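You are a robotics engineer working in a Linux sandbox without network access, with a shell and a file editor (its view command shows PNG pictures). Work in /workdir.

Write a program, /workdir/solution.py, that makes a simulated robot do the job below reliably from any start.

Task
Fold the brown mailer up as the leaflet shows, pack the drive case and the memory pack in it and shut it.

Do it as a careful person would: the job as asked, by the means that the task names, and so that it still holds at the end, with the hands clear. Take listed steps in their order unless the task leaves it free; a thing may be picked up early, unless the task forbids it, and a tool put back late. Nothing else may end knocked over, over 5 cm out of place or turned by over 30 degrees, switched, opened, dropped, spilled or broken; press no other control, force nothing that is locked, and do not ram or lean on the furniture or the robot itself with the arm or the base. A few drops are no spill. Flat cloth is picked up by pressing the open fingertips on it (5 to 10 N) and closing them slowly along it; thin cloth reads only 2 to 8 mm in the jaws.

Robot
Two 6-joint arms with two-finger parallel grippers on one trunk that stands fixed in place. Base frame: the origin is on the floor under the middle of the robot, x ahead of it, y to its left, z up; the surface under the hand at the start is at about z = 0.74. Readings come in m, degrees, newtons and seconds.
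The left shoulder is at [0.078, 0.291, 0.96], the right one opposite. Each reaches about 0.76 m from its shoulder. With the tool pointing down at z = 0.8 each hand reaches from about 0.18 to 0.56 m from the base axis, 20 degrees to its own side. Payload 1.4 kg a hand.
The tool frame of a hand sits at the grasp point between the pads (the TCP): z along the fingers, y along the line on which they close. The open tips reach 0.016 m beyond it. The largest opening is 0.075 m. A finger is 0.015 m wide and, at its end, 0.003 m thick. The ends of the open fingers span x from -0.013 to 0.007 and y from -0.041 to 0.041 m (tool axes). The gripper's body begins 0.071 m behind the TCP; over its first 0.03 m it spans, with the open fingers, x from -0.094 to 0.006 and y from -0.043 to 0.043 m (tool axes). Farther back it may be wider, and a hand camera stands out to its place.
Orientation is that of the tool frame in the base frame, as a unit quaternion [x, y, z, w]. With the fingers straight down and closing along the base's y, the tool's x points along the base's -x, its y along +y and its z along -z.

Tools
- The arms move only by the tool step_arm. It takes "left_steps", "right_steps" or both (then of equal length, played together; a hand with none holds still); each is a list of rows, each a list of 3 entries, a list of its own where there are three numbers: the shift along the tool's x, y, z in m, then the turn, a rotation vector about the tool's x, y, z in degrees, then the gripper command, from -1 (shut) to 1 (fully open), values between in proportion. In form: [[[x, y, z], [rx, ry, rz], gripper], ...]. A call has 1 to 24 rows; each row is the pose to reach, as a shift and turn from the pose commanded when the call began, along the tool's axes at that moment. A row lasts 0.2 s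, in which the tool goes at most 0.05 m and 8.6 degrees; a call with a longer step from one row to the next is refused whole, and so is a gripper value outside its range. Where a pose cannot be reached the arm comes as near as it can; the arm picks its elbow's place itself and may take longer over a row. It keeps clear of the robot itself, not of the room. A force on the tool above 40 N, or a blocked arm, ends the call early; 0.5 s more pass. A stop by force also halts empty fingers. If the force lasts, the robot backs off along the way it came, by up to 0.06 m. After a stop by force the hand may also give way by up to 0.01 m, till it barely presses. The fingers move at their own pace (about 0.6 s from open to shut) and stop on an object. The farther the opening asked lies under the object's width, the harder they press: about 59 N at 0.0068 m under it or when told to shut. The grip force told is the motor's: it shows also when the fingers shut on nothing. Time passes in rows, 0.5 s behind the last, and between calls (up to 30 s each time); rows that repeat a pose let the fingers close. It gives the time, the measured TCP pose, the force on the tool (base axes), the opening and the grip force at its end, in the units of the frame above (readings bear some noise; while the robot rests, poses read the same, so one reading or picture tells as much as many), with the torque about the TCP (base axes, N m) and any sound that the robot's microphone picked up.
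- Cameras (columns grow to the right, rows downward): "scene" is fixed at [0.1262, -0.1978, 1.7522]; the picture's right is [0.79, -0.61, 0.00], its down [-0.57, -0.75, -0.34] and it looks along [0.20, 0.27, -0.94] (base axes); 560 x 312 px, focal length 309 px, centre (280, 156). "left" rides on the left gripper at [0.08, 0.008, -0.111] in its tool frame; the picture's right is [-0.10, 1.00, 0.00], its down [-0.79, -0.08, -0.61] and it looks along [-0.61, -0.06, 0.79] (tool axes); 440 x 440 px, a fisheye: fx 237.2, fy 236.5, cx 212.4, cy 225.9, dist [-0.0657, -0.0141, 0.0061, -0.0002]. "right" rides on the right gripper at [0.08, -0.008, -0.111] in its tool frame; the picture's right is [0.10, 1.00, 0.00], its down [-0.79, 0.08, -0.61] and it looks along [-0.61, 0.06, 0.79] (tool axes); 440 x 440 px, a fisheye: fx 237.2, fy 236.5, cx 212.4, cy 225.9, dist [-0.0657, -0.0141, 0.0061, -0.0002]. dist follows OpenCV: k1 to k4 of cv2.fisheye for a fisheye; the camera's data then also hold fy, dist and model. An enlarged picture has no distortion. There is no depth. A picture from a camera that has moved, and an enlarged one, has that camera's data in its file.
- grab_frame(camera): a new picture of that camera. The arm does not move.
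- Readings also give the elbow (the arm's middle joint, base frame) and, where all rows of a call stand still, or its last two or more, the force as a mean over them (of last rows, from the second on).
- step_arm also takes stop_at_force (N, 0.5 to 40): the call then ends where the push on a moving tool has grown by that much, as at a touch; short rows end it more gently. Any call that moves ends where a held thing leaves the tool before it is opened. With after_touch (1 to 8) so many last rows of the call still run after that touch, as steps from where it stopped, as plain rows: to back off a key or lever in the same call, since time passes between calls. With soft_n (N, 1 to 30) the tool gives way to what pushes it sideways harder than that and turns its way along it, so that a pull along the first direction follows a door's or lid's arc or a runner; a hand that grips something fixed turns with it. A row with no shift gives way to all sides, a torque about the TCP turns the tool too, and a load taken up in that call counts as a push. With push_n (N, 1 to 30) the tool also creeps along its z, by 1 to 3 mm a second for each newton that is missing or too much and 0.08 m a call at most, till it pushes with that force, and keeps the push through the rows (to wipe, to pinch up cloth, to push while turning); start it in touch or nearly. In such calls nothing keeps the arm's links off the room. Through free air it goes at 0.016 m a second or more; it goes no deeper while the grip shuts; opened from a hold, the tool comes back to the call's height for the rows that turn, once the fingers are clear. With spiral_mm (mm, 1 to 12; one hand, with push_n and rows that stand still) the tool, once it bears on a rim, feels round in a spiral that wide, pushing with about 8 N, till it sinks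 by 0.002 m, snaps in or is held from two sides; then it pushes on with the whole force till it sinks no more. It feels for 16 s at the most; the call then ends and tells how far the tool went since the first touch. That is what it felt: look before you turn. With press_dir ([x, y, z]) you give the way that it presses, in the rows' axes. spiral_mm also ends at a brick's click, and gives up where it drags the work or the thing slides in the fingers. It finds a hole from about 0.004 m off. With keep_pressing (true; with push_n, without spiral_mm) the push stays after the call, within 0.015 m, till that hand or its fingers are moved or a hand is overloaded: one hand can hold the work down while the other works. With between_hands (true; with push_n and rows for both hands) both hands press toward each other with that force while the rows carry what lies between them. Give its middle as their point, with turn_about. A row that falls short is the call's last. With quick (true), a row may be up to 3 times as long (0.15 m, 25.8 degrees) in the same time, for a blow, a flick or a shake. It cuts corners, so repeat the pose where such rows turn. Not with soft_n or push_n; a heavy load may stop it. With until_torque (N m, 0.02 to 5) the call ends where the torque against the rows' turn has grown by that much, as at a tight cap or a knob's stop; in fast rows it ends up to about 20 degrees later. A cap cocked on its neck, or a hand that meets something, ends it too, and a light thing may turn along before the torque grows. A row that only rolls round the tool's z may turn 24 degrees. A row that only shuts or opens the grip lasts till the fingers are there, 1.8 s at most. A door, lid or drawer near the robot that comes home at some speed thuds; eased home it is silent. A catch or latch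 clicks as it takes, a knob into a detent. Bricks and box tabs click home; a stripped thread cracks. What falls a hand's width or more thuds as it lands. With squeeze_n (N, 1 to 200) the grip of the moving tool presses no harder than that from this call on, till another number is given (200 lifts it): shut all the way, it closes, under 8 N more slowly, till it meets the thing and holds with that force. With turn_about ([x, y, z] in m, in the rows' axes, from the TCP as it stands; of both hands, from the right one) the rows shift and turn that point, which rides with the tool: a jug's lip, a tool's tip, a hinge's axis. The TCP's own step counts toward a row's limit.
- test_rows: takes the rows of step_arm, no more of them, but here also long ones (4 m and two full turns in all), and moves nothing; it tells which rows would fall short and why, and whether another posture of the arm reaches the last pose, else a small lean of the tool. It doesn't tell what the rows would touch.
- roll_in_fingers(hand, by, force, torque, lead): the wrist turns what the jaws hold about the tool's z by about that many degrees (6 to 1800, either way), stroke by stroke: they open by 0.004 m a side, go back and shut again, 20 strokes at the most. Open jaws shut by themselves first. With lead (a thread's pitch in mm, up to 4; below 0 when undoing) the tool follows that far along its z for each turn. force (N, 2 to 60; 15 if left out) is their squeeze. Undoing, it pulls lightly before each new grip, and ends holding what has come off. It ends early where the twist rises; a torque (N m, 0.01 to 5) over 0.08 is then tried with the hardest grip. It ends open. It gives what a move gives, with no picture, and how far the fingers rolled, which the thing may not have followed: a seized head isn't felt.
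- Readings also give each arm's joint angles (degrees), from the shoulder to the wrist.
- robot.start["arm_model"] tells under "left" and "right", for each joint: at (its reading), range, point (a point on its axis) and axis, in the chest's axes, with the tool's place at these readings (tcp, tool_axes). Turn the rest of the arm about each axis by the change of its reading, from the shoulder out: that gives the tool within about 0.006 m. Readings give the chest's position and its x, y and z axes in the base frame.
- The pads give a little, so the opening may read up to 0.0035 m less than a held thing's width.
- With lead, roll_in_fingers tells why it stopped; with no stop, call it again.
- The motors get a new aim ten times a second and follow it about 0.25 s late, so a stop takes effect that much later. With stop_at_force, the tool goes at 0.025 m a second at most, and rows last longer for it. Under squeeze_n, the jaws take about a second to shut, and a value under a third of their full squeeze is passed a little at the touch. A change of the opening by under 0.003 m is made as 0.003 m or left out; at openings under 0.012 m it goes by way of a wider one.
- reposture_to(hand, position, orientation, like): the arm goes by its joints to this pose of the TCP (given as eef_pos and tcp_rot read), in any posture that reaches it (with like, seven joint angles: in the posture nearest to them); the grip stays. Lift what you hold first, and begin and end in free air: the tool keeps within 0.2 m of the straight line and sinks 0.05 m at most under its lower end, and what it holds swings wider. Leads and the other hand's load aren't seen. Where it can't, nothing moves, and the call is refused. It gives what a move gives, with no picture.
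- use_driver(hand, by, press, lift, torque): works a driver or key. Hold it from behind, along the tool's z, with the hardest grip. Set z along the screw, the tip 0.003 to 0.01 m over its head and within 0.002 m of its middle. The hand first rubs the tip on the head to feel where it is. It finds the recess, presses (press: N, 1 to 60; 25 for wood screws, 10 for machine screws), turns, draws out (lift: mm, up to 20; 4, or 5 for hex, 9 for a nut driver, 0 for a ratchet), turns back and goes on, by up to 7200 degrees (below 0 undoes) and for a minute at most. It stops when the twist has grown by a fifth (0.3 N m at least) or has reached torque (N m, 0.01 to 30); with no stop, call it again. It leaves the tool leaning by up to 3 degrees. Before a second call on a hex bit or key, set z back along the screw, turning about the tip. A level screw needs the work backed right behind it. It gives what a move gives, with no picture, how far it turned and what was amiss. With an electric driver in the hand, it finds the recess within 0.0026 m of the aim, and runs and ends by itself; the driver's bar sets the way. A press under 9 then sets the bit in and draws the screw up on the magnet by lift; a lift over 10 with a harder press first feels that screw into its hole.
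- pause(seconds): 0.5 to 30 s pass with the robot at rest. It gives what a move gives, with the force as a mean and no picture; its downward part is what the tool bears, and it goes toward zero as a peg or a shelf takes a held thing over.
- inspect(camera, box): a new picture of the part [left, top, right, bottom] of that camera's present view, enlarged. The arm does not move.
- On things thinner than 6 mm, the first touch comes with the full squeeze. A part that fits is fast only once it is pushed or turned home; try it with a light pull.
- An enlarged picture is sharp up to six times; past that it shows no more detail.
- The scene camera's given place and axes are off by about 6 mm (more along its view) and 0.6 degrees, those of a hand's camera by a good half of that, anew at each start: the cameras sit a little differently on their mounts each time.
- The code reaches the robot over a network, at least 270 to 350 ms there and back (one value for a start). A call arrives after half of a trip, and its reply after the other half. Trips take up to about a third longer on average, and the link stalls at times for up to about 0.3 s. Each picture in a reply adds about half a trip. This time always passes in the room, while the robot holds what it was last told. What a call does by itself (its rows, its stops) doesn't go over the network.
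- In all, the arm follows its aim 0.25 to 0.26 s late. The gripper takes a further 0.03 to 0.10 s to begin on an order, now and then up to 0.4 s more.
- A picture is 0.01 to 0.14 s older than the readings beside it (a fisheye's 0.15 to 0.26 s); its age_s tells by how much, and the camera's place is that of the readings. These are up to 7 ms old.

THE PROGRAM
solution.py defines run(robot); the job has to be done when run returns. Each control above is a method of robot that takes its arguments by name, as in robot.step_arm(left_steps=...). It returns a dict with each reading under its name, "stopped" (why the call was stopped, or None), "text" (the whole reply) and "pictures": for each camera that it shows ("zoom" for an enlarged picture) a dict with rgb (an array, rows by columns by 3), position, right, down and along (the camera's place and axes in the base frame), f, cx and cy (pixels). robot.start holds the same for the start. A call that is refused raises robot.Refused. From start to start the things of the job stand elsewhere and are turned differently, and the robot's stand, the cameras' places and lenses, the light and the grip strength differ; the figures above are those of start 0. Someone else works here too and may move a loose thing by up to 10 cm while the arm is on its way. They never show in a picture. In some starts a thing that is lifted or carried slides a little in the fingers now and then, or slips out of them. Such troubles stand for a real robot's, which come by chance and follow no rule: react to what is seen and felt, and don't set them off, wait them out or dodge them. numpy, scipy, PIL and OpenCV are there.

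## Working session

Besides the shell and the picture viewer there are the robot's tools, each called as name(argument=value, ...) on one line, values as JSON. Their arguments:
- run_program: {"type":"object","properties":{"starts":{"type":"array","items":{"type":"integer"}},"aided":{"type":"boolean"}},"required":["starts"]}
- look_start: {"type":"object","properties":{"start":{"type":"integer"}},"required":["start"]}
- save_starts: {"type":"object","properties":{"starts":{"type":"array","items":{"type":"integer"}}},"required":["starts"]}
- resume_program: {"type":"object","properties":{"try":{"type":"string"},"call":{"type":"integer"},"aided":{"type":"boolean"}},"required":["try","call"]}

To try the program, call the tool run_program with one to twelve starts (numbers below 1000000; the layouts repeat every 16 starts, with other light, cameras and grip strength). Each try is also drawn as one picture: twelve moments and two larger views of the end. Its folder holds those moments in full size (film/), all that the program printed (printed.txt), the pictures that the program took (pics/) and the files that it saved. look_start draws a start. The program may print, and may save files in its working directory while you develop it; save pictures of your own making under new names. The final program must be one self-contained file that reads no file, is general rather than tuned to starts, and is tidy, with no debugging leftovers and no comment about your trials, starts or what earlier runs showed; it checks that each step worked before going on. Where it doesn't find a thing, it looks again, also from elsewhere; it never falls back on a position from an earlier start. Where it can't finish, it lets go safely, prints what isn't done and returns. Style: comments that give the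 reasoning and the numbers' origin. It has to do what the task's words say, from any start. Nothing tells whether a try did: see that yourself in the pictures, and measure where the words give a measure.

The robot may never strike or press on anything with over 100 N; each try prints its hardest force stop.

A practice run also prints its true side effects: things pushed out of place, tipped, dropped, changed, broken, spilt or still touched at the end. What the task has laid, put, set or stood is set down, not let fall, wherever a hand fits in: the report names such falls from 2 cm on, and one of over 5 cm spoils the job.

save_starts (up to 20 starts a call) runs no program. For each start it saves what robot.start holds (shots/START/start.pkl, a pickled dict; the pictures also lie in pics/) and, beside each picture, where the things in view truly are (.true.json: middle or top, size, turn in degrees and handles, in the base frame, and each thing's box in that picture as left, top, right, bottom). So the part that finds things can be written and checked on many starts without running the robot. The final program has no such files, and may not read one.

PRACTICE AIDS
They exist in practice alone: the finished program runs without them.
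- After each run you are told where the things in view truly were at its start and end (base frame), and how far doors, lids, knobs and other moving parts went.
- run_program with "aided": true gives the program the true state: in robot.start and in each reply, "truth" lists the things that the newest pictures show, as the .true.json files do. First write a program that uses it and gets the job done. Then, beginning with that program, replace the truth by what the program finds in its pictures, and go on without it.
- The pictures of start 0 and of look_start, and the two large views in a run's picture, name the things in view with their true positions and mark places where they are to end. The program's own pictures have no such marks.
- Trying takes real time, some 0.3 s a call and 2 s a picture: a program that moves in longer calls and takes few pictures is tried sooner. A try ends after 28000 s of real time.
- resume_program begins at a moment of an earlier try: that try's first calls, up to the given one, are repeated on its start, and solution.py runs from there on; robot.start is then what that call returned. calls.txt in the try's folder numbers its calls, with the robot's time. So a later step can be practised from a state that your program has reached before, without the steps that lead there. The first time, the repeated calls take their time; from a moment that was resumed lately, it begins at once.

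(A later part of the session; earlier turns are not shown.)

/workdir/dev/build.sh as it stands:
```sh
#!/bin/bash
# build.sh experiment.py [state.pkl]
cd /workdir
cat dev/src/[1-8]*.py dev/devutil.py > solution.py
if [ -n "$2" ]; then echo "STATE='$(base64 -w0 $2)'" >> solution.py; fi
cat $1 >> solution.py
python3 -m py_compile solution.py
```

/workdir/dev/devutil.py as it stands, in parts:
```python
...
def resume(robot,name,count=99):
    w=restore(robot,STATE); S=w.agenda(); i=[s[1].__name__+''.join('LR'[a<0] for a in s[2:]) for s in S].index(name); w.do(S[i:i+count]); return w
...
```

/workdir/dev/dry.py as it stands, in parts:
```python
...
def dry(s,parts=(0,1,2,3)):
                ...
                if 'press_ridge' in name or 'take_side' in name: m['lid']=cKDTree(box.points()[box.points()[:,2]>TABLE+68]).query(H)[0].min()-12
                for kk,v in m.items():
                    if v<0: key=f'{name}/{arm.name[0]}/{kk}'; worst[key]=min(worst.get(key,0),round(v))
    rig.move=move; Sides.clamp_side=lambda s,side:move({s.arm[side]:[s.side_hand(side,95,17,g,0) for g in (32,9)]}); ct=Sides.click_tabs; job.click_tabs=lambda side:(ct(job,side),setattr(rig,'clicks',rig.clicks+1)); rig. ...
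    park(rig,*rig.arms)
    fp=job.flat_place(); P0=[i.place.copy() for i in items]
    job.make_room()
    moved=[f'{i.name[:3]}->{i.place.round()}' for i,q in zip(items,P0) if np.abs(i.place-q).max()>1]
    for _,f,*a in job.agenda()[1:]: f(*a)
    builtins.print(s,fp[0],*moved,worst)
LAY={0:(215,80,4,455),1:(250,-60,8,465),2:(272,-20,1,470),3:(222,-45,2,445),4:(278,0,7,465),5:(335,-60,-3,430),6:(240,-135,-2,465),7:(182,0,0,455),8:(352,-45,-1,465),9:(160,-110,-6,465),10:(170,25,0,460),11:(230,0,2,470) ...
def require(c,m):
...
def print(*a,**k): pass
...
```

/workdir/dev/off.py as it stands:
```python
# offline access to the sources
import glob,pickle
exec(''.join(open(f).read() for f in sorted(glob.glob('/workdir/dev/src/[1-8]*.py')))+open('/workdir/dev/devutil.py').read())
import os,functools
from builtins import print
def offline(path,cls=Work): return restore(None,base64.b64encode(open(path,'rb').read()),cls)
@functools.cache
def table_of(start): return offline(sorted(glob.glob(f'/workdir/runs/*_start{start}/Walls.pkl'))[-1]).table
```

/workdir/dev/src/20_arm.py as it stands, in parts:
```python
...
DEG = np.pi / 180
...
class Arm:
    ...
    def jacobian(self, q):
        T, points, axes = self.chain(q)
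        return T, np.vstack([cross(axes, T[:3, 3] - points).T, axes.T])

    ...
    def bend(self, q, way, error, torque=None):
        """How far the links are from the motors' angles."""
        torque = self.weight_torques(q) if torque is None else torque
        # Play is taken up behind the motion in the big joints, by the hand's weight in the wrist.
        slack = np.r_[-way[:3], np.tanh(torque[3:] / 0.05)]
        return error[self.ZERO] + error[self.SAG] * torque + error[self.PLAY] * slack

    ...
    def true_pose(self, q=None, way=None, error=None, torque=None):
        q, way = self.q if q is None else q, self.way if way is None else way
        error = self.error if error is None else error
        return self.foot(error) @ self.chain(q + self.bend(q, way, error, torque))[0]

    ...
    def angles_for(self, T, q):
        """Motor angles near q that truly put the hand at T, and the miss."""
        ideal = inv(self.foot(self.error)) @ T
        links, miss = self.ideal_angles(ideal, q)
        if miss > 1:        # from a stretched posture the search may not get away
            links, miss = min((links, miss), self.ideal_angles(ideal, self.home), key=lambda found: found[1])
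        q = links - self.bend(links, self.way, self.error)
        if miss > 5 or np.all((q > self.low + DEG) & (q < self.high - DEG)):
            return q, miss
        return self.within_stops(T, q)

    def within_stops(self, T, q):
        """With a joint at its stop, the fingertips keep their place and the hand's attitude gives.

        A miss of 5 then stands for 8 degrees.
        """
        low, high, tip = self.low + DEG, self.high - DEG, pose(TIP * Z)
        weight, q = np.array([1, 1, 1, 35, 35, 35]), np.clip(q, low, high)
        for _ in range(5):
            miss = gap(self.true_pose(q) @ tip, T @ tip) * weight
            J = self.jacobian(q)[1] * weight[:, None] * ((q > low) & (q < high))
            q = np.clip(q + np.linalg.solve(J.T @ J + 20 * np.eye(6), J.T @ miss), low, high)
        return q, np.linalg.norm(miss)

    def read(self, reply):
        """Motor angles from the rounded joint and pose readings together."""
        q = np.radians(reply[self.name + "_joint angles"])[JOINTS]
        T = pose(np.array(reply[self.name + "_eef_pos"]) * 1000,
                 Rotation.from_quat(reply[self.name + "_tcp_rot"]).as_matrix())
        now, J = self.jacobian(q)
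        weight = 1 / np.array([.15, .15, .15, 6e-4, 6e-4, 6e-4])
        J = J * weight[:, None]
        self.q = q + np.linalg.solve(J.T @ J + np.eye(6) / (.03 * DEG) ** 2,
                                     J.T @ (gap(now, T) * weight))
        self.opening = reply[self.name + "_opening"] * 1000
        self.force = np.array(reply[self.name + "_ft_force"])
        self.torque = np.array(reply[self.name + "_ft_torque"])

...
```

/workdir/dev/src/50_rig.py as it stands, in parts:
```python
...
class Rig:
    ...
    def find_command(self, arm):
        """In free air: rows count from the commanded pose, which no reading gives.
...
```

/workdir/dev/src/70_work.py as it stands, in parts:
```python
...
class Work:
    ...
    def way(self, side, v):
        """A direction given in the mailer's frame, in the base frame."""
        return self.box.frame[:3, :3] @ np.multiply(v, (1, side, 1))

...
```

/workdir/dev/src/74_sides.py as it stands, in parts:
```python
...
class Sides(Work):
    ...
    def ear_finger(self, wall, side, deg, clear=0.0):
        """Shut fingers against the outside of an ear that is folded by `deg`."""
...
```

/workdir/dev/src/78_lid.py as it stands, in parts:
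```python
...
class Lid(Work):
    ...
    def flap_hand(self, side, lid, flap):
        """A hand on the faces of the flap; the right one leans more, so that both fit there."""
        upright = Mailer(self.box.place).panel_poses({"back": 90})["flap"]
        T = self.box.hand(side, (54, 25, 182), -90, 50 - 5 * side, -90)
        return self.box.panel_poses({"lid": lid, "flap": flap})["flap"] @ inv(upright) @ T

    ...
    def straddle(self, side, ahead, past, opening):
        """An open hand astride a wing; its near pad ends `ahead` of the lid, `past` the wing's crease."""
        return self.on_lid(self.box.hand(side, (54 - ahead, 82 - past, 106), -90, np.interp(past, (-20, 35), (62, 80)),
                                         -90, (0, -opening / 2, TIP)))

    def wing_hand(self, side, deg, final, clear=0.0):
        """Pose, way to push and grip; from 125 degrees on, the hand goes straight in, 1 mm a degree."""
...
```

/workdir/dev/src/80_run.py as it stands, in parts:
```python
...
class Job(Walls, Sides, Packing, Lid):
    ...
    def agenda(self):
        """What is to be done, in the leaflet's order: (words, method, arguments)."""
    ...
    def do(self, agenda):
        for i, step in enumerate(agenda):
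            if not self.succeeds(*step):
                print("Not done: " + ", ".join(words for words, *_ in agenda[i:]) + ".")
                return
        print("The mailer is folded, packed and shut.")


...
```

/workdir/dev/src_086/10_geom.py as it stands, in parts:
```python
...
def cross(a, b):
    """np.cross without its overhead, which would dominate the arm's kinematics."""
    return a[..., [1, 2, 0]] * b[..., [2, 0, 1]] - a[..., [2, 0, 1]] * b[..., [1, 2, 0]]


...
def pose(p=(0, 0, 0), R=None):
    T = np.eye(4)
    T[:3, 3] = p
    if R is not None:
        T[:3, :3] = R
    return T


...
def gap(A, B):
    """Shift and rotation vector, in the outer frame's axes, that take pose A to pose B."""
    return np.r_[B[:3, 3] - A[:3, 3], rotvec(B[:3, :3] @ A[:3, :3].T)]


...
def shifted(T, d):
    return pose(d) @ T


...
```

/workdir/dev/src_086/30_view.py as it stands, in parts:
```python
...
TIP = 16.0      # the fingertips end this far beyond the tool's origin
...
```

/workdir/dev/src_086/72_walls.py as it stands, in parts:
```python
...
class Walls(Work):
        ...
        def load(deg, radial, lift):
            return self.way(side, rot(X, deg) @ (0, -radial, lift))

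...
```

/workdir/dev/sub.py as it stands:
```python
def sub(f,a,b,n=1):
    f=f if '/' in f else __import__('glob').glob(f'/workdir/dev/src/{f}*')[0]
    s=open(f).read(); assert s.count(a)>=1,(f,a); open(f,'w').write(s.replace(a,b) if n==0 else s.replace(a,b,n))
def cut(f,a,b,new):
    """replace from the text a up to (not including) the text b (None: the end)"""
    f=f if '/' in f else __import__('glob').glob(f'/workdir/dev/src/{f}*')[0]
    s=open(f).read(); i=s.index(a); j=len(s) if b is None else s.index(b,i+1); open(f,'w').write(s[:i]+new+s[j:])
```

```bash
cd /workdir && export OMP_NUM_THREADS=1; python3 - <<'E'
exec(open('dev/off.py').read())
import builtins
P=builtins.print
w=offline('runs/089_start112/fold_earsR.pkl'); x=pickle.load(open('runs/089_start112/look20.pkl','rb')); w.box.__dict__.update(x['box'])
a=w.rig.right
for side in (-1,1):
  a=w.arm[side]
  for now in (0,-10,-14):
    first=w.ear_finger('back',side,now,14); before=shifted(first,w.way(side,(0,45,35)))
    for T in (before,first): q,m=a.angles_for(T,a.home); P(side,now,q/DEG,round(m,1))
a=w.rig.right
w.box.fold.update(lid=0,back=90)
for deg,c in ((0,16),(0,0),(40,0),(90,0),(125,0),(150,0)):
    T=w.wing_hand(-1,deg,31,c)[0]; q,m=a.angles_for(T@pose(-25*Z) if c else T,a.home); P('wing',deg,q/DEG,round(m,1))
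E
```

```text
-1 0 [ -1.1  77.6  31.8  85.4  37.1 -20.3] 0.0
-1 0 [  3.9  77.7  39.3  71.9  36.3 -12.7] 0.0
-1 -10 [ -0.7  80.   26.6  87.   37.  -19.2] 0.3
-1 -10 [  4.3  80.8  32.9  74.7  36.2 -12.2] 0.0
-1 -14 [ -0.5  80.6  25.5  87.   37.  -18.6] 0.4
-1 -14 [  4.5  82.3  30.   76.   36.2 -11.9] 0.0
1 0 [ -0.   68.1  50.1  72.5  41.5 -18.6] 0.0
1 0 [  5.2  69.9  54.5  60.1  40.7 -10.7] 0.0
1 -10 [  0.4  70.1  46.1  74.   41.4 -17.9] 0.0
1 -10 [  5.6  71.7  50.7  61.5  40.6 -10.1] 0.0
1 -14 [  0.6  70.8  44.5  74.5  41.4 -17.6] 0.0
1 -14 [ 5.7 72.5 49.2 62.1 40.6 -9.8] 0.0
wing 0 [  0.7  52.6  66.2  61.   24.  -89.5] 0.0
wing 0 [  3.4  48.4  76.9  49.2  24.3 -83.6] 0.0
wing 40 [  4.6  42.   88.7  41.8  24.4 -81.2] 0.0
wing 90 [  7.6  38.7  99.1  25.1  19.8 -71.4] 0.0
wing 125 [  9.1  40.3 105.4   2.2  13.1 -56.9] 0.0
wing 150 [ 11.7  42.5 109.7 -21.1  11.9 -40.4] 0.0
```

```bash
cd /workdir && export OMP_NUM_THREADS=1; python3 - <<'E'
exec(open('dev/sub.py').read())
sub('/workdir/dev/dry.py',"    for _,f,*a in job.agenda()[1:]: f(*a)","""    for _,f,*a in job.agenda()[1:]:
        f(*a)
        if f.__name__=='press_home': box.place=box.place+eval(os.environ.get('SHIFT','0'))""")
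E
for s in "(0,0,10)" "(0,0,-10)" "(25,25,0)" "(-25,-25,0)"; do SHIFT=$s CAL=runs/089_start112/crease.pkl python3 dev/dry.py 15; done; cat > dev/x2.py <<'E'
def run_really(robot):
    w=resume(robot,'press_home',1)
    for k in range(2):
        for a in w.rig.arms: w.rig.find_command(a)
    w.do(w.agenda()[9:11])
E
dev/build.sh dev/x2.py runs/087_start111/press_ridgeR.pkl
```

```text
REQ the right hand has no free way ['reach', 'pinch_flap', 'fold_flap']
REQ the right hand has no free way ['reach', 'fold_wing', 'dry']
15 335 {'pinch_flap/r/miss': -7, 'pinch_flap/r/J4': -20, 'fold_wing/r/J4': -17, 'fold_wing/r/miss': -23}
REQ the left hand has no free way ['reach', 'pinch_lid', 'fold_flap']
REQ the left hand has no free way ['reach', 'fold_wing', 'dry']
15 335 {'pinch_lid/l/miss': -20, 'pinch_lid/l/J4': -17, 'roll/l/J4': -5, 'roll/l/miss': -34, 'let_go/l/miss': -31, 'let_go/l/J4': -17, 'fold_wing/l/miss': -10, 'fold_wing/l/J4': -17, 'pinch_flap/l/miss': -2}
15 335 {'roll/l/miss': -9, 'fold_wing/r/miss': 0}
15 335 {'lies_inside>go/l/hand': -1, 'stand_by>go/l/hand': -1, 'fold_wing/r/miss': -2}
```

```bash
cd /workdir && export OMP_NUM_THREADS=1; python3 - <<'E'
exec(open('dev/sub.py').read())
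sub('20',"if miss > 5 or np.all(","if np.all(")
sub('20','''        for _ in range(5):
            miss = gap(self.true_pose(q)''','''        for _ in range(8):
            miss = gap(self.true_pose(q)''')
sub('20',"q = np.clip(q + np.linalg.solve(J.T @ J + 20 * np.eye(6), J.T @ miss), low, high)","q = np.clip(q + np.linalg.solve(J.T @ J + 20 * np.eye(6), J.T @ miss).clip(-0.3, 0.3), low, high)")
E
for s in "(0,0,10)" "(0,0,-10)" "(25,25,0)" "(0,0,-4)" "(0,0,4)"; do SHIFT=$s CAL=runs/089_start112/crease.pkl python3 dev/dry.py 15; done; dev/build.sh dev/x2.py runs/087_start111/press_ridgeR.pkl; python3 - <<'E'
import pickle,zlib
d=pickle.loads(zlib.decompress(open('runs/087_start111/press_ridgeR.pkl','rb').read())); print(d['box'],d['holder'])
E
```

```text
REQ the right hand has no free way ['reach', 'fold_wing', 'dry']
15 335 {'pinch_flap/r/miss': -1, 'fold_wing/r/miss': -20}
15 335 {'pinch_lid/l/miss': -2, 'roll/l/miss': -4, 'let_go/l/miss': -2, 'fold_wing/l/miss': -22, 'pinch_flap/l/miss': -2}
15 335 {'roll/l/miss': -9, 'fold_wing/r/miss': -3}
15 335 {'roll/l/miss': -4}
15 335 {'fold_wing/r/miss': -3}
{'place': array([421.81397065,   0.92490725,   0.57867238]), 'fold': {'floor': 0, 'front': np.float64(90.77727101012492), 'back': np.float64(88.99855474033994), 'lid': 0.0, 'flap': 0.0, ('front ear', 1): np.float64(90.62785296051541), ('back ear', 1): np.float64(89.72303743486742), ('outer', 1): 90, ('top', 1): 88, ('inner', 1): 92, ('wing', 1): 0.0, ('front ear', -1): np.float64(80.34151172827319), ('back ear', -1): np.float64(83.68631855647969), ('outer', -1): np.float64(90.89482603278267), ('top', -1): 55, ('inner', -1): 45, ('wing', -1): 0.0}, 'pivot': -54, 'quality': (np.float64(0.88), array([0.23957733, 0.26783765, 0.06789988, 0.19412553, 0.22548465,
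       0.25830861, 0.30473156, 0.22997423, 0.25164713, 0.21984098]))} 1
```

```bash
cd /workdir && export OMP_NUM_THREADS=1; python3 - <<'E'
exec(open('dev/sub.py').read())
cut('20','        q = links - self.bend(links','    def read','''        exact = links - self.bend(links, self.way, self.error)
        if miss < 1 and np.all((exact > self.low + DEG) & (exact < self.high - DEG)):
            return exact, miss
        return self.within_stops(T, q)

    def within_stops(self, T, q):
        """With a joint at its stop, the fingertips keep their place and the hand's attitude gives.

        A miss of 5 then stands for 8 degrees.
        """
        low, high, tip = self.low + DEG, self.high - DEG, pose(TIP * Z)
        weight = np.array([1, 1, 1, 35, 35, 35])
        for _ in range(25):
            now, J = self.true_pose(q) @ tip, self.jacobian(q)[1]
            J[:3] += cross(J[3:].T, TIP * now[:3, 2]).T
            miss, J = gap(now, T @ tip) * weight, J * weight[:, None]
            J *= np.where(J.T @ miss > 0, q < high, q > low)
            step = np.linalg.solve(J.T @ J + 20 * np.eye(6), J.T @ miss)
            q = np.clip(q + step * min(1, 0.35 / (np.abs(step).max() + 1e-12)), low, high)
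            if np.abs(step).max() < 2e-4:
                break
        return q, np.linalg.norm(miss)

''')
E
for s in "(0,0,10)" "(0,0,-10)" "(25,25,0)" "(0,0,-4)" "(0,0,4)"; do SHIFT=$s CAL=runs/089_start112/crease.pkl python3 dev/dry.py 15; done
```

```text
REQ the right hand has no free way ['reach', 'fold_wing', 'dry']
15 335 {'fold_ear/r/miss': -2, 'pinch_flap/r/miss': -24, 'fold_wing/r/miss': -23, 'bend>push/r/miss': -9}
REQ the left hand has no free way ['reach', 'fold_wing', 'dry']
15 335 {'fold_ear/r/miss': -2, 'pinch_lid/l/miss': -16, 'roll/l/miss': -3, 'let_go/l/miss': -19, 'fold_wing/l/miss': -10, 'pinch_flap/l/miss': -2}
15 335 {'fold_ear/r/miss': -2, 'fold_wing/r/miss': -12}
15 335 {'fold_ear/r/miss': -2}
15 335 {'fold_ear/r/miss': -2, 'fold_wing/r/miss': -3}
```

```bash
cd /workdir && export OMP_NUM_THREADS=1; python3 - <<'E'
exec(open('dev/off.py').read())
import builtins
P=builtins.print
w=offline('runs/089_start112/fold_earsR.pkl'); w.box.fold.update(lid=0,back=90)
a=w.rig.right; P(a.points, a.axes, a.home/DEG)
def show(n,a,T,q0=None):
    q,m=a.angles_for(T,a.home if q0 is None else q0); g=gap(a.true_pose(q)@pose(TIP*Z),T@pose(TIP*Z)); P(n,q/DEG,round(m,1),g[:3],g[3:]/DEG); return q
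for yaw in (-10,-5,0,5,10):
    w.box.place=np.array([420,0,yaw]); P('yaw',yaw)
    T=w.flap_hand(-1,0,0); show('flap before',a,T@pose(-70*Z)); show('flap',a,T)
    q=None
    for row in ((31,48,33),(60,46,70),(60,20,70)): q=show(f'straddle {row}',a,w.straddle(-1,*row),q)
E
```

```text
[[  59.9 -300.   919. ]
 [  76.2 -288.5  959.9]
 [ 160.4 -229.1 1203. ]
 [ 366.4  -83.9 1192.8]
 [ 398.6  -61.2 1118.7]
 [ 366.1  -83.6 1083.5]] [[ 0.   0.   1. ]
 [-0.6  0.8  0. ]
 [-0.6  0.8  0. ]
 [-0.6  0.8  0. ]
 [-0.8 -0.6  0. ]
 [-0.   0.  -1. ]] [35.2 23.  83.1 74.  89.4 34.9]
yaw -10
flap before [ 11.7  21.4  91.2  41.   36.7 -56.7] 0.0 [-0.1  0.  -0. ] [0. 0. 0.]
flap [ 18.8  27.5  92.9  26.6  40.5 -47.7] 0.0 [-0.1  0.  -0. ] [0. 0. 0.]
straddle (31, 48, 33) [ 12.6  39.6 122.6 -46.2  21.4 -24.2] 0.0 [-0.  0. -0.] [-0.  0.  0.]
straddle (60, 46, 70) [ 13.   38.4 125.4 -48.2  21.8 -23.8] 0.0 [-0.  0. -0.] [-0.  0.  0.]
straddle (60, 20, 70) [ 10.3  32.8 125.  -29.2  21.6 -36.1] 0.0 [-0.  0. -0.] [0. 0. 0.]
yaw -5
flap before [ 11.4  26.9  82.6  49.9  34.4 -64.1] 0.0 [-0.1  0.  -0. ] [0. 0. 0.]
flap [ 18.6  31.3  86.2  34.1  37.6 -54.1] 0.0 [-0.1  0.  -0. ] [0. 0. 0.]
straddle (31, 48, 33) [ 12.2  41.  116.7 -36.   16.5 -30.4] 0.0 [-0.  0. -0.] [0. 0. 0.]
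straddle (60, 46, 70) [ 12.4  39.6 119.7 -37.9  16.7 -30.1] 0.0 [-0.  0. -0.] [0. 0. 0.]
straddle (60, 20, 70) [  9.7  35.1 117.6 -15.7  17.4 -45.2] 0.0 [-0.  0. -0.] [0. 0. 0.]
yaw 0
flap before [ 11.4  33.1  72.6  59.8  32.7 -71.8] 0.0 [-0.1  0.  -0. ] [0. 0. 0.]
flap [ 18.5  35.6  78.6  42.7  35.2 -61. ] 0.0 [-0.1  0.  -0. ] [0. 0. 0.]
straddle (31, 48, 33) [ 12.   42.7 109.6 -21.8  12.2 -39.6] 0.0 [-0. -0. -0.] [0. 0. 0.]
straddle (60, 46, 70) [ 12.   41.2 112.7 -23.6  12.2 -39.5] 0.0 [-0. -0. -0.] [0. 0. 0.]
straddle (60, 20, 70) [  9.4  38.3 108.3   1.8  13.9 -57.3] 0.0 [-0.  0. -0.] [0. 0. 0.]
yaw 5
flap before [ 11.6  40.3  60.5  71.2  31.5 -79.7] 0.0 [-0.1  0.  -0. ] [0. 0. 0.]
flap [ 18.6  40.5  69.8  52.3  33.3 -68.3] 0.0 [-0.1  0.  -0. ] [0. 0. 0.]
straddle (31, 48, 33) [ 12.   45.4  99.9  -1.1   8.6 -53.8] 0.0 [-0. -0. -0.] [0. 0. 0.]
straddle (60, 46, 70) [ 11.9  43.8 103.2  -2.4   8.5 -54.1] 0.0 [-0. -0. -0.] [0. 0. 0.]
straddle (60, 20, 70) [  9.4  43.3  96.3  23.7  11.7 -72.9] 0.0 [-0.  0. -0.] [0. 0. 0.]
yaw 10
flap before [ 12.   49.4  44.3  84.7  30.9 -87.7] 0.0 [-0.1  0.  -0. ] [0. 0. 0.]
flap [ 18.8  46.4  59.2  63.2  31.9 -76. ] 0.0 [-0.1  0.  -0. ] [0. 0. 0.]
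straddle (31, 48, 33) [ 12.2  51.1  85.   29.2   6.3 -75.3] 0.0 [-0. -0. -0.] [0. 0. 0.]
straddle (60, 46, 70) [ 12.   49.3  88.4  28.6   6.2 -76.3] 0.0 [-0. -0. -0.] [0. 0. 0.]
straddle (60, 20, 70) [  9.6  50.8  81.1  49.   10.8 -90.9] 0.0 [-0.  0.  0.] [0. 0. 0.]
```

```bash
cd /workdir; wc -l dev/src/*
```

```text
   136 dev/src/10_geom.py
   173 dev/src/20_arm.py
   104 dev/src/30_view.py
   199 dev/src/40_mailer.py
   139 dev/src/44_survey.py
   120 dev/src/46_fit.py
   169 dev/src/50_rig.py
   118 dev/src/55_free.py
   117 dev/src/60_calib.py
   142 dev/src/70_work.py
   267 dev/src/72_walls.py
   233 dev/src/74_sides.py
   224 dev/src/77_pack.py
   233 dev/src/78_lid.py
    53 dev/src/80_run.py
  2427 total
```

```bash
cd /workdir; cat dev/src/10_geom.py dev/src/20_arm.py
```

```text
import re
from contextlib import suppress

import cv2
import numpy as np
from scipy.ndimage import map_coordinates
from scipy.spatial import cKDTree
from scipy.spatial.transform import Rotation

# Lengths are in mm throughout; metres appear only where the robot is spoken to.
TABLE = 740.0
X, Y, Z = np.eye(3)


class Failed(Exception):
    """A step could not be made to work."""


def require(condition, otherwise):
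    if not condition:
        raise Failed(otherwise)


# ------------------------------------------------------------------ geometry

def unit(v):
    v = np.asarray(v, float)
    return v / np.linalg.norm(v, axis=-1, keepdims=True)


def cross(a, b):
    """np.cross without its overhead, which would dominate the arm's kinematics."""
    return a[..., [1, 2, 0]] * b[..., [2, 0, 1]] - a[..., [2, 0, 1]] * b[..., [1, 2, 0]]


def spin(v):
    """Rotation matrix of a rotation vector (radians)."""
    a = np.sqrt(v @ v)
    if a < 1e-12:
        return np.eye(3)
    x, y, z = v / a
    k = np.array([[0, -z, y], [z, 0, -x], [-y, x, 0]])
    return np.eye(3) + np.sin(a) * k + (1 - np.cos(a)) * k @ k


def rot(axis, deg):
    return spin(unit(axis) * np.radians(deg))


def rotvec(R):
    v = np.array([R[2, 1] - R[1, 2], R[0, 2] - R[2, 0], R[1, 0] - R[0, 1]]) / 2
    s, c = np.sqrt(v @ v), (np.trace(R) - 1) / 2
    if c < -0.9:
        return Rotation.from_matrix(R).as_rotvec()
    return v if s < 1e-9 else v * np.arctan2(s, c) / s


def pose(p=(0, 0, 0), R=None):
    T = np.eye(4)
    T[:3, 3] = p
    if R is not None:
        T[:3, :3] = R
    return T


def twist(d):
    """Pose from a shift and a rotation vector."""
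    return pose(d[:3], spin(d[3:]))


def inv(T):
    return pose(-T[:3, :3].T @ T[:3, 3], T[:3, :3].T)


def apply(T, P):
    return np.asarray(P, float) @ T[:3, :3].T + T[:3, 3]


def gap(A, B):
    """Shift and rotation vector, in the outer frame's axes, that take pose A to pose B."""
    return np.r_[B[:3, 3] - A[:3, 3], rotvec(B[:3, :3] @ A[:3, :3].T)]


def blend(A, B, f):
    d = gap(A, B) * f
    return pose(A[:3, 3] + d[:3], spin(d[3:]) @ A[:3, :3])


def apart(A, B):
    """Distance (mm) and angle (degrees) between two poses."""
    d = gap(A, B)
    return np.linalg.norm(d[:3]), np.degrees(np.linalg.norm(d[3:]))


def shifted(T, d):
    return pose(d) @ T


def polar(r, deg):
    return r * np.cos(deg * DEG), r * np.sin(deg * DEG)


def steps(first, last, most):
    """Even steps of at most `most` from after `first` up to `last`."""
    return np.linspace(first, last, max(1, int(np.ceil(abs(last - first) / most))) + 1)[1:]


def grid(*spans, step):
    """Points that fill a box, given as a (low, high) span for each axis."""
    axes = [np.linspace(a, b, int(np.ceil((b - a) / step)) + 1) for a, b in spans]
    return np.stack(np.meshgrid(*axes), -1).reshape(-1, len(spans))


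def on_table(x, y, yaw):
    return pose((x, y, TABLE), rot(Z, yaw))


def place_of(F):
    return np.r_[F[:2, 3], np.degrees(np.arctan2(F[1, 0] - F[0, 1], F[0, 0] + F[1, 1]))]


def wrap(deg, period=360):
    return (deg + period / 2) % period - period / 2


def along_edges(chains, step):
    """Evenly spaced points on polylines, with the direction of the line at each."""
    points, ways = [], []
    for chain in chains:
        for a, b in zip(np.array(chain[:-1], float), np.array(chain[1:], float)):
            n = max(1, int(np.linalg.norm(b - a) / step))
            points += [a + (b - a) * (i + 0.5) / n for i in range(n)]
            ways += [unit(b - a)] * n
    return np.array(points), np.array(ways)


# ------------------------------------------------------------------ the arms

DEG = np.pi / 180
JOINTS = [0, 1, 3, 4, 5, 6]      # the third of the seven listed joints does not exist


class Arm:
    """One arm: the kinematics that its readings follow, and where it truly is.

    The readings come from the motors. The true hand differs from them by what `error` holds:
    the place of the arm's foot (6), the joints' zeros (6), the camera's seat on the hand (6),
    the joints' sag per N m of weight (6) and their play (6). It is fitted anew at each start.
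    """
    FOOT, ZERO, SEAT, SAG, PLAY = (slice(6 * i, 6 * i + 6) for i in range(5))
    # Usual values and spreads of the errors; the seat's are those given for the hand cameras.
    USUAL = np.r_[0, 0, 0, 0, -.7 * DEG, np.zeros(13), np.array([0, .06, .05, .4, .4, 0]) * DEG,
                  np.array([.16, .05, .01, .11, .09, .08]) * DEG]
    SPREAD = np.r_[[12] * 3, np.array([.2, .5, .2, .8, .8, .8, 2.5, 2.5, 2.5]) * DEG,
                   [3.5] * 3, [.3 * DEG] * 3, np.array([.001, .02, .03, .1, .15, .001]) * DEG,
                   [.025 * DEG] * 6]
    # A moving joint trails its command by its friction over its stiffness.
    FRICTION = np.array([.24, .76, .56, .40, .44, .44]) * DEG
    STIFFNESS = np.array([80, 80, 80, 10, 10, 10])                   # N m / rad

    def __init__(self, name, start):
        self.name, self.side = name, 1 if name == "left" else -1
        model, chest = start["arm_model"][name], np.array(start["chest position"])
        self.home = np.radians(model["at"])[JOINTS]
        self.low, self.high = np.radians(model["range"])[JOINTS].T
        self.points = (np.array(model["point"])[JOINTS] + chest) * 1000
        self.axes = unit(np.array(model["axis"])[JOINTS])
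        self.tool = pose((model["tcp"] + chest) * 1000,
                         Rotation.from_matrix(np.array(model["tool_axes"]).T).as_matrix())
        self.mount = inv(self.tool) @ stated_pose(start["pictures"][name])
        self.error = self.USUAL.copy()
        self.q = self.home.copy()           # motor angles as last read
        self.aim = self.home.copy()         # motor angles wanted at the end of the last move
        self.sent = self.home.copy()        # motor angles commanded to get there
        self.way = np.zeros(6)              # the way each joint last went
        self.goal = self.tool.copy()        # true pose wanted at the end of the last move
        self.load = np.zeros(3)             # force (N) with which the hand is meant to press
        self.adrift = False                 # after a stop, `sent` is known only roughly
        self.grip, self.opening = 1.0, start[name + "_opening"] * 1000

    def chain(self, q):
        """Tool pose, joint points and joint axes of the ideal arm."""
        R, t, points, axes = np.eye(3), np.zeros(3), np.empty((6, 3)), np.empty((6, 3))
        for i in range(6):
            points[i], axes[i] = R @ self.points[i] + t, R @ self.axes[i]
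            R = R @ spin(self.axes[i] * (q[i] - self.home[i]))
            t = points[i] - R @ self.points[i]
        return pose(t, R) @ self.tool, points, axes

    def jacobian(self, q):
        T, points, axes = self.chain(q)
        return T, np.vstack([cross(axes, T[:3, 3] - points).T, axes.T])

    def weight_torques(self, q):
        """N m on each joint from point masses (kg) for upper arm, forearm, wrist and hand."""
        T, points, axes = self.chain(q)
        masses = (((points[1] + points[2]) / 2, 1.2, 2), ((points[2] + points[3]) / 2, 0.9, 3),
                  (points[4], 0.45, 4), (apply(T, (-40, 0, -110)), 0.9, 6))
        torque = np.zeros(6)
        for at, kg, n in masses:
            torque[:n] -= 9.81e-3 * kg * cross(axes[:n], at - points[:n])[:, 2]
        return torque

    def bend(self, q, way, error, torque=None):
        """How far the links are from the motors' angles."""
        torque = self.weight_torques(q) if torque is None else torque
        # Play is taken up behind the motion in the big joints, by the hand's weight in the wrist.
        slack = np.r_[-way[:3], np.tanh(torque[3:] / 0.05)]
        return error[self.ZERO] + error[self.SAG] * torque + error[self.PLAY] * slack

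    @staticmethod
    def foot(error):
        middle = pose((400, 0, TABLE))      # turned about the work, so shifts and turns decouple
        return middle @ twist(error[Arm.FOOT]) @ inv(middle)

    def true_pose(self, q=None, way=None, error=None, torque=None):
        q, way = self.q if q is None else q, self.way if way is None else way
        error = self.error if error is None else error
        return self.foot(error) @ self.chain(q + self.bend(q, way, error, torque))[0]

    def camera_seat(self, error=None):
        return self.mount @ twist((self.error if error is None else error)[self.SEAT])

    def ideal_angles(self, T, q):
        """Angles near q, up to 0.3 rad past the stops, that put the ideal arm at T, and the miss (about mm)."""
        weight = np.array([1, 1, 1, 200, 200, 200])
        for _ in range(40):
            now, J = self.jacobian(q)
            miss, J = gap(now, T) * weight, J * weight[:, None]
            step = np.linalg.solve(J.T @ J + 20 * np.eye(6), J.T @ miss)
            new = np.clip(q + step * min(1, 0.35 / (np.abs(step).max() + 1e-12)), self.low - 0.3, self.high + 0.3)
            done, q = np.abs(new - q).max() < 2e-5, new
            if done:
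                break
        return q, np.linalg.norm(miss)

    def angles_for(self, T, q):
        """Motor angles near q that truly put the hand at T, and the miss."""
        ideal = inv(self.foot(self.error)) @ T
        links, miss = self.ideal_angles(ideal, q)
        if miss > 1:        # from a stretched posture the search may not get away
            links, miss = min((links, miss), self.ideal_angles(ideal, self.home), key=lambda found: found[1])
        exact = links - self.bend(links, self.way, self.error)
        if miss < 1 and np.all((exact > self.low + DEG) & (exact < self.high - DEG)):
            return exact, miss
        return self.within_stops(T, q)

    def within_stops(self, T, q):
        """With a joint at its stop, the fingertips keep their place and the hand's attitude gives.

        A miss of 5 then stands for 8 degrees.
        """
        low, high, tip = self.low + DEG, self.high - DEG, pose(TIP * Z)
        weight = np.array([1, 1, 1, 35, 35, 35])
        for _ in range(25):
            now, J = self.true_pose(q) @ tip, self.jacobian(q)[1]
            J[:3] += cross(J[3:].T, TIP * now[:3, 2]).T
            miss, J = gap(now, T @ tip) * weight, J * weight[:, None]
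            J *= np.where(J.T @ miss > 0, q < high, q > low)
            step = np.linalg.solve(J.T @ J + 20 * np.eye(6), J.T @ miss)
            q = np.clip(q + step * min(1, 0.35 / (np.abs(step).max() + 1e-12)), low, high)
            if np.abs(step).max() < 2e-4:
                break
        return q, np.linalg.norm(miss)

    def read(self, reply):
        """Motor angles from the rounded joint and pose readings together."""
        q = np.radians(reply[self.name + "_joint angles"])[JOINTS]
        T = pose(np.array(reply[self.name + "_eef_pos"]) * 1000,
                 Rotation.from_quat(reply[self.name + "_tcp_rot"]).as_matrix())
        now, J = self.jacobian(q)
        weight = 1 / np.array([.15, .15, .15, 6e-4, 6e-4, 6e-4])
        J = J * weight[:, None]
        self.q = q + np.linalg.solve(J.T @ J + np.eye(6) / (.03 * DEG) ** 2,
                                     J.T @ (gap(now, T) * weight))
        self.opening = reply[self.name + "_opening"] * 1000
        self.force = np.array(reply[self.name + "_ft_force"])
        self.torque = np.array(reply[self.name + "_ft_torque"])

    def command_for(self, T, load):
        """Motor command that brings the hand to T next, pressing with `load` (N) at the tips.

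        Each joint is led by its friction in the way it has to go, so that it does not trail.
        """
        q, miss = self.angles_for(T, self.aim)
        turn = q - self.aim
        way = np.where(np.abs(turn) > 0.04 * DEG, np.sign(turn), self.way)
        q = q + self.error[self.PLAY] * np.r_[(way - self.way)[:3], 0, 0, 0]
        self.aim, self.way, self.goal, self.load = q, way, T, np.asarray(load, float)
        return q + 0.85 * self.FRICTION * way + self.give(q, self.load), miss

    def loaded_pose(self):
        """The true pose, with the sag from what the hand now presses on."""
        pushed = self.jacobian(self.q)[1].T @ np.r_[self.force / 1000, self.torque]
        return self.true_pose(torque=self.weight_torques(self.q) + pushed)

    def tip(self):
        return apply(self.true_pose(), (0, 0, TIP))

    def tip_error(self):
        return self.tip() - apply(self.goal, (0, 0, TIP))

    def give(self, q, load):
        """Turn of the soft joints under a force (N) at the fingertips, and a torque (N m) if given."""
        T, points, axes = self.chain(q)
        levers = np.c_[cross(axes, apply(T, (0, 0, TIP)) - points) / 1000, axes]
        return levers[:, :len(load)] @ load / self.STIFFNESS
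```

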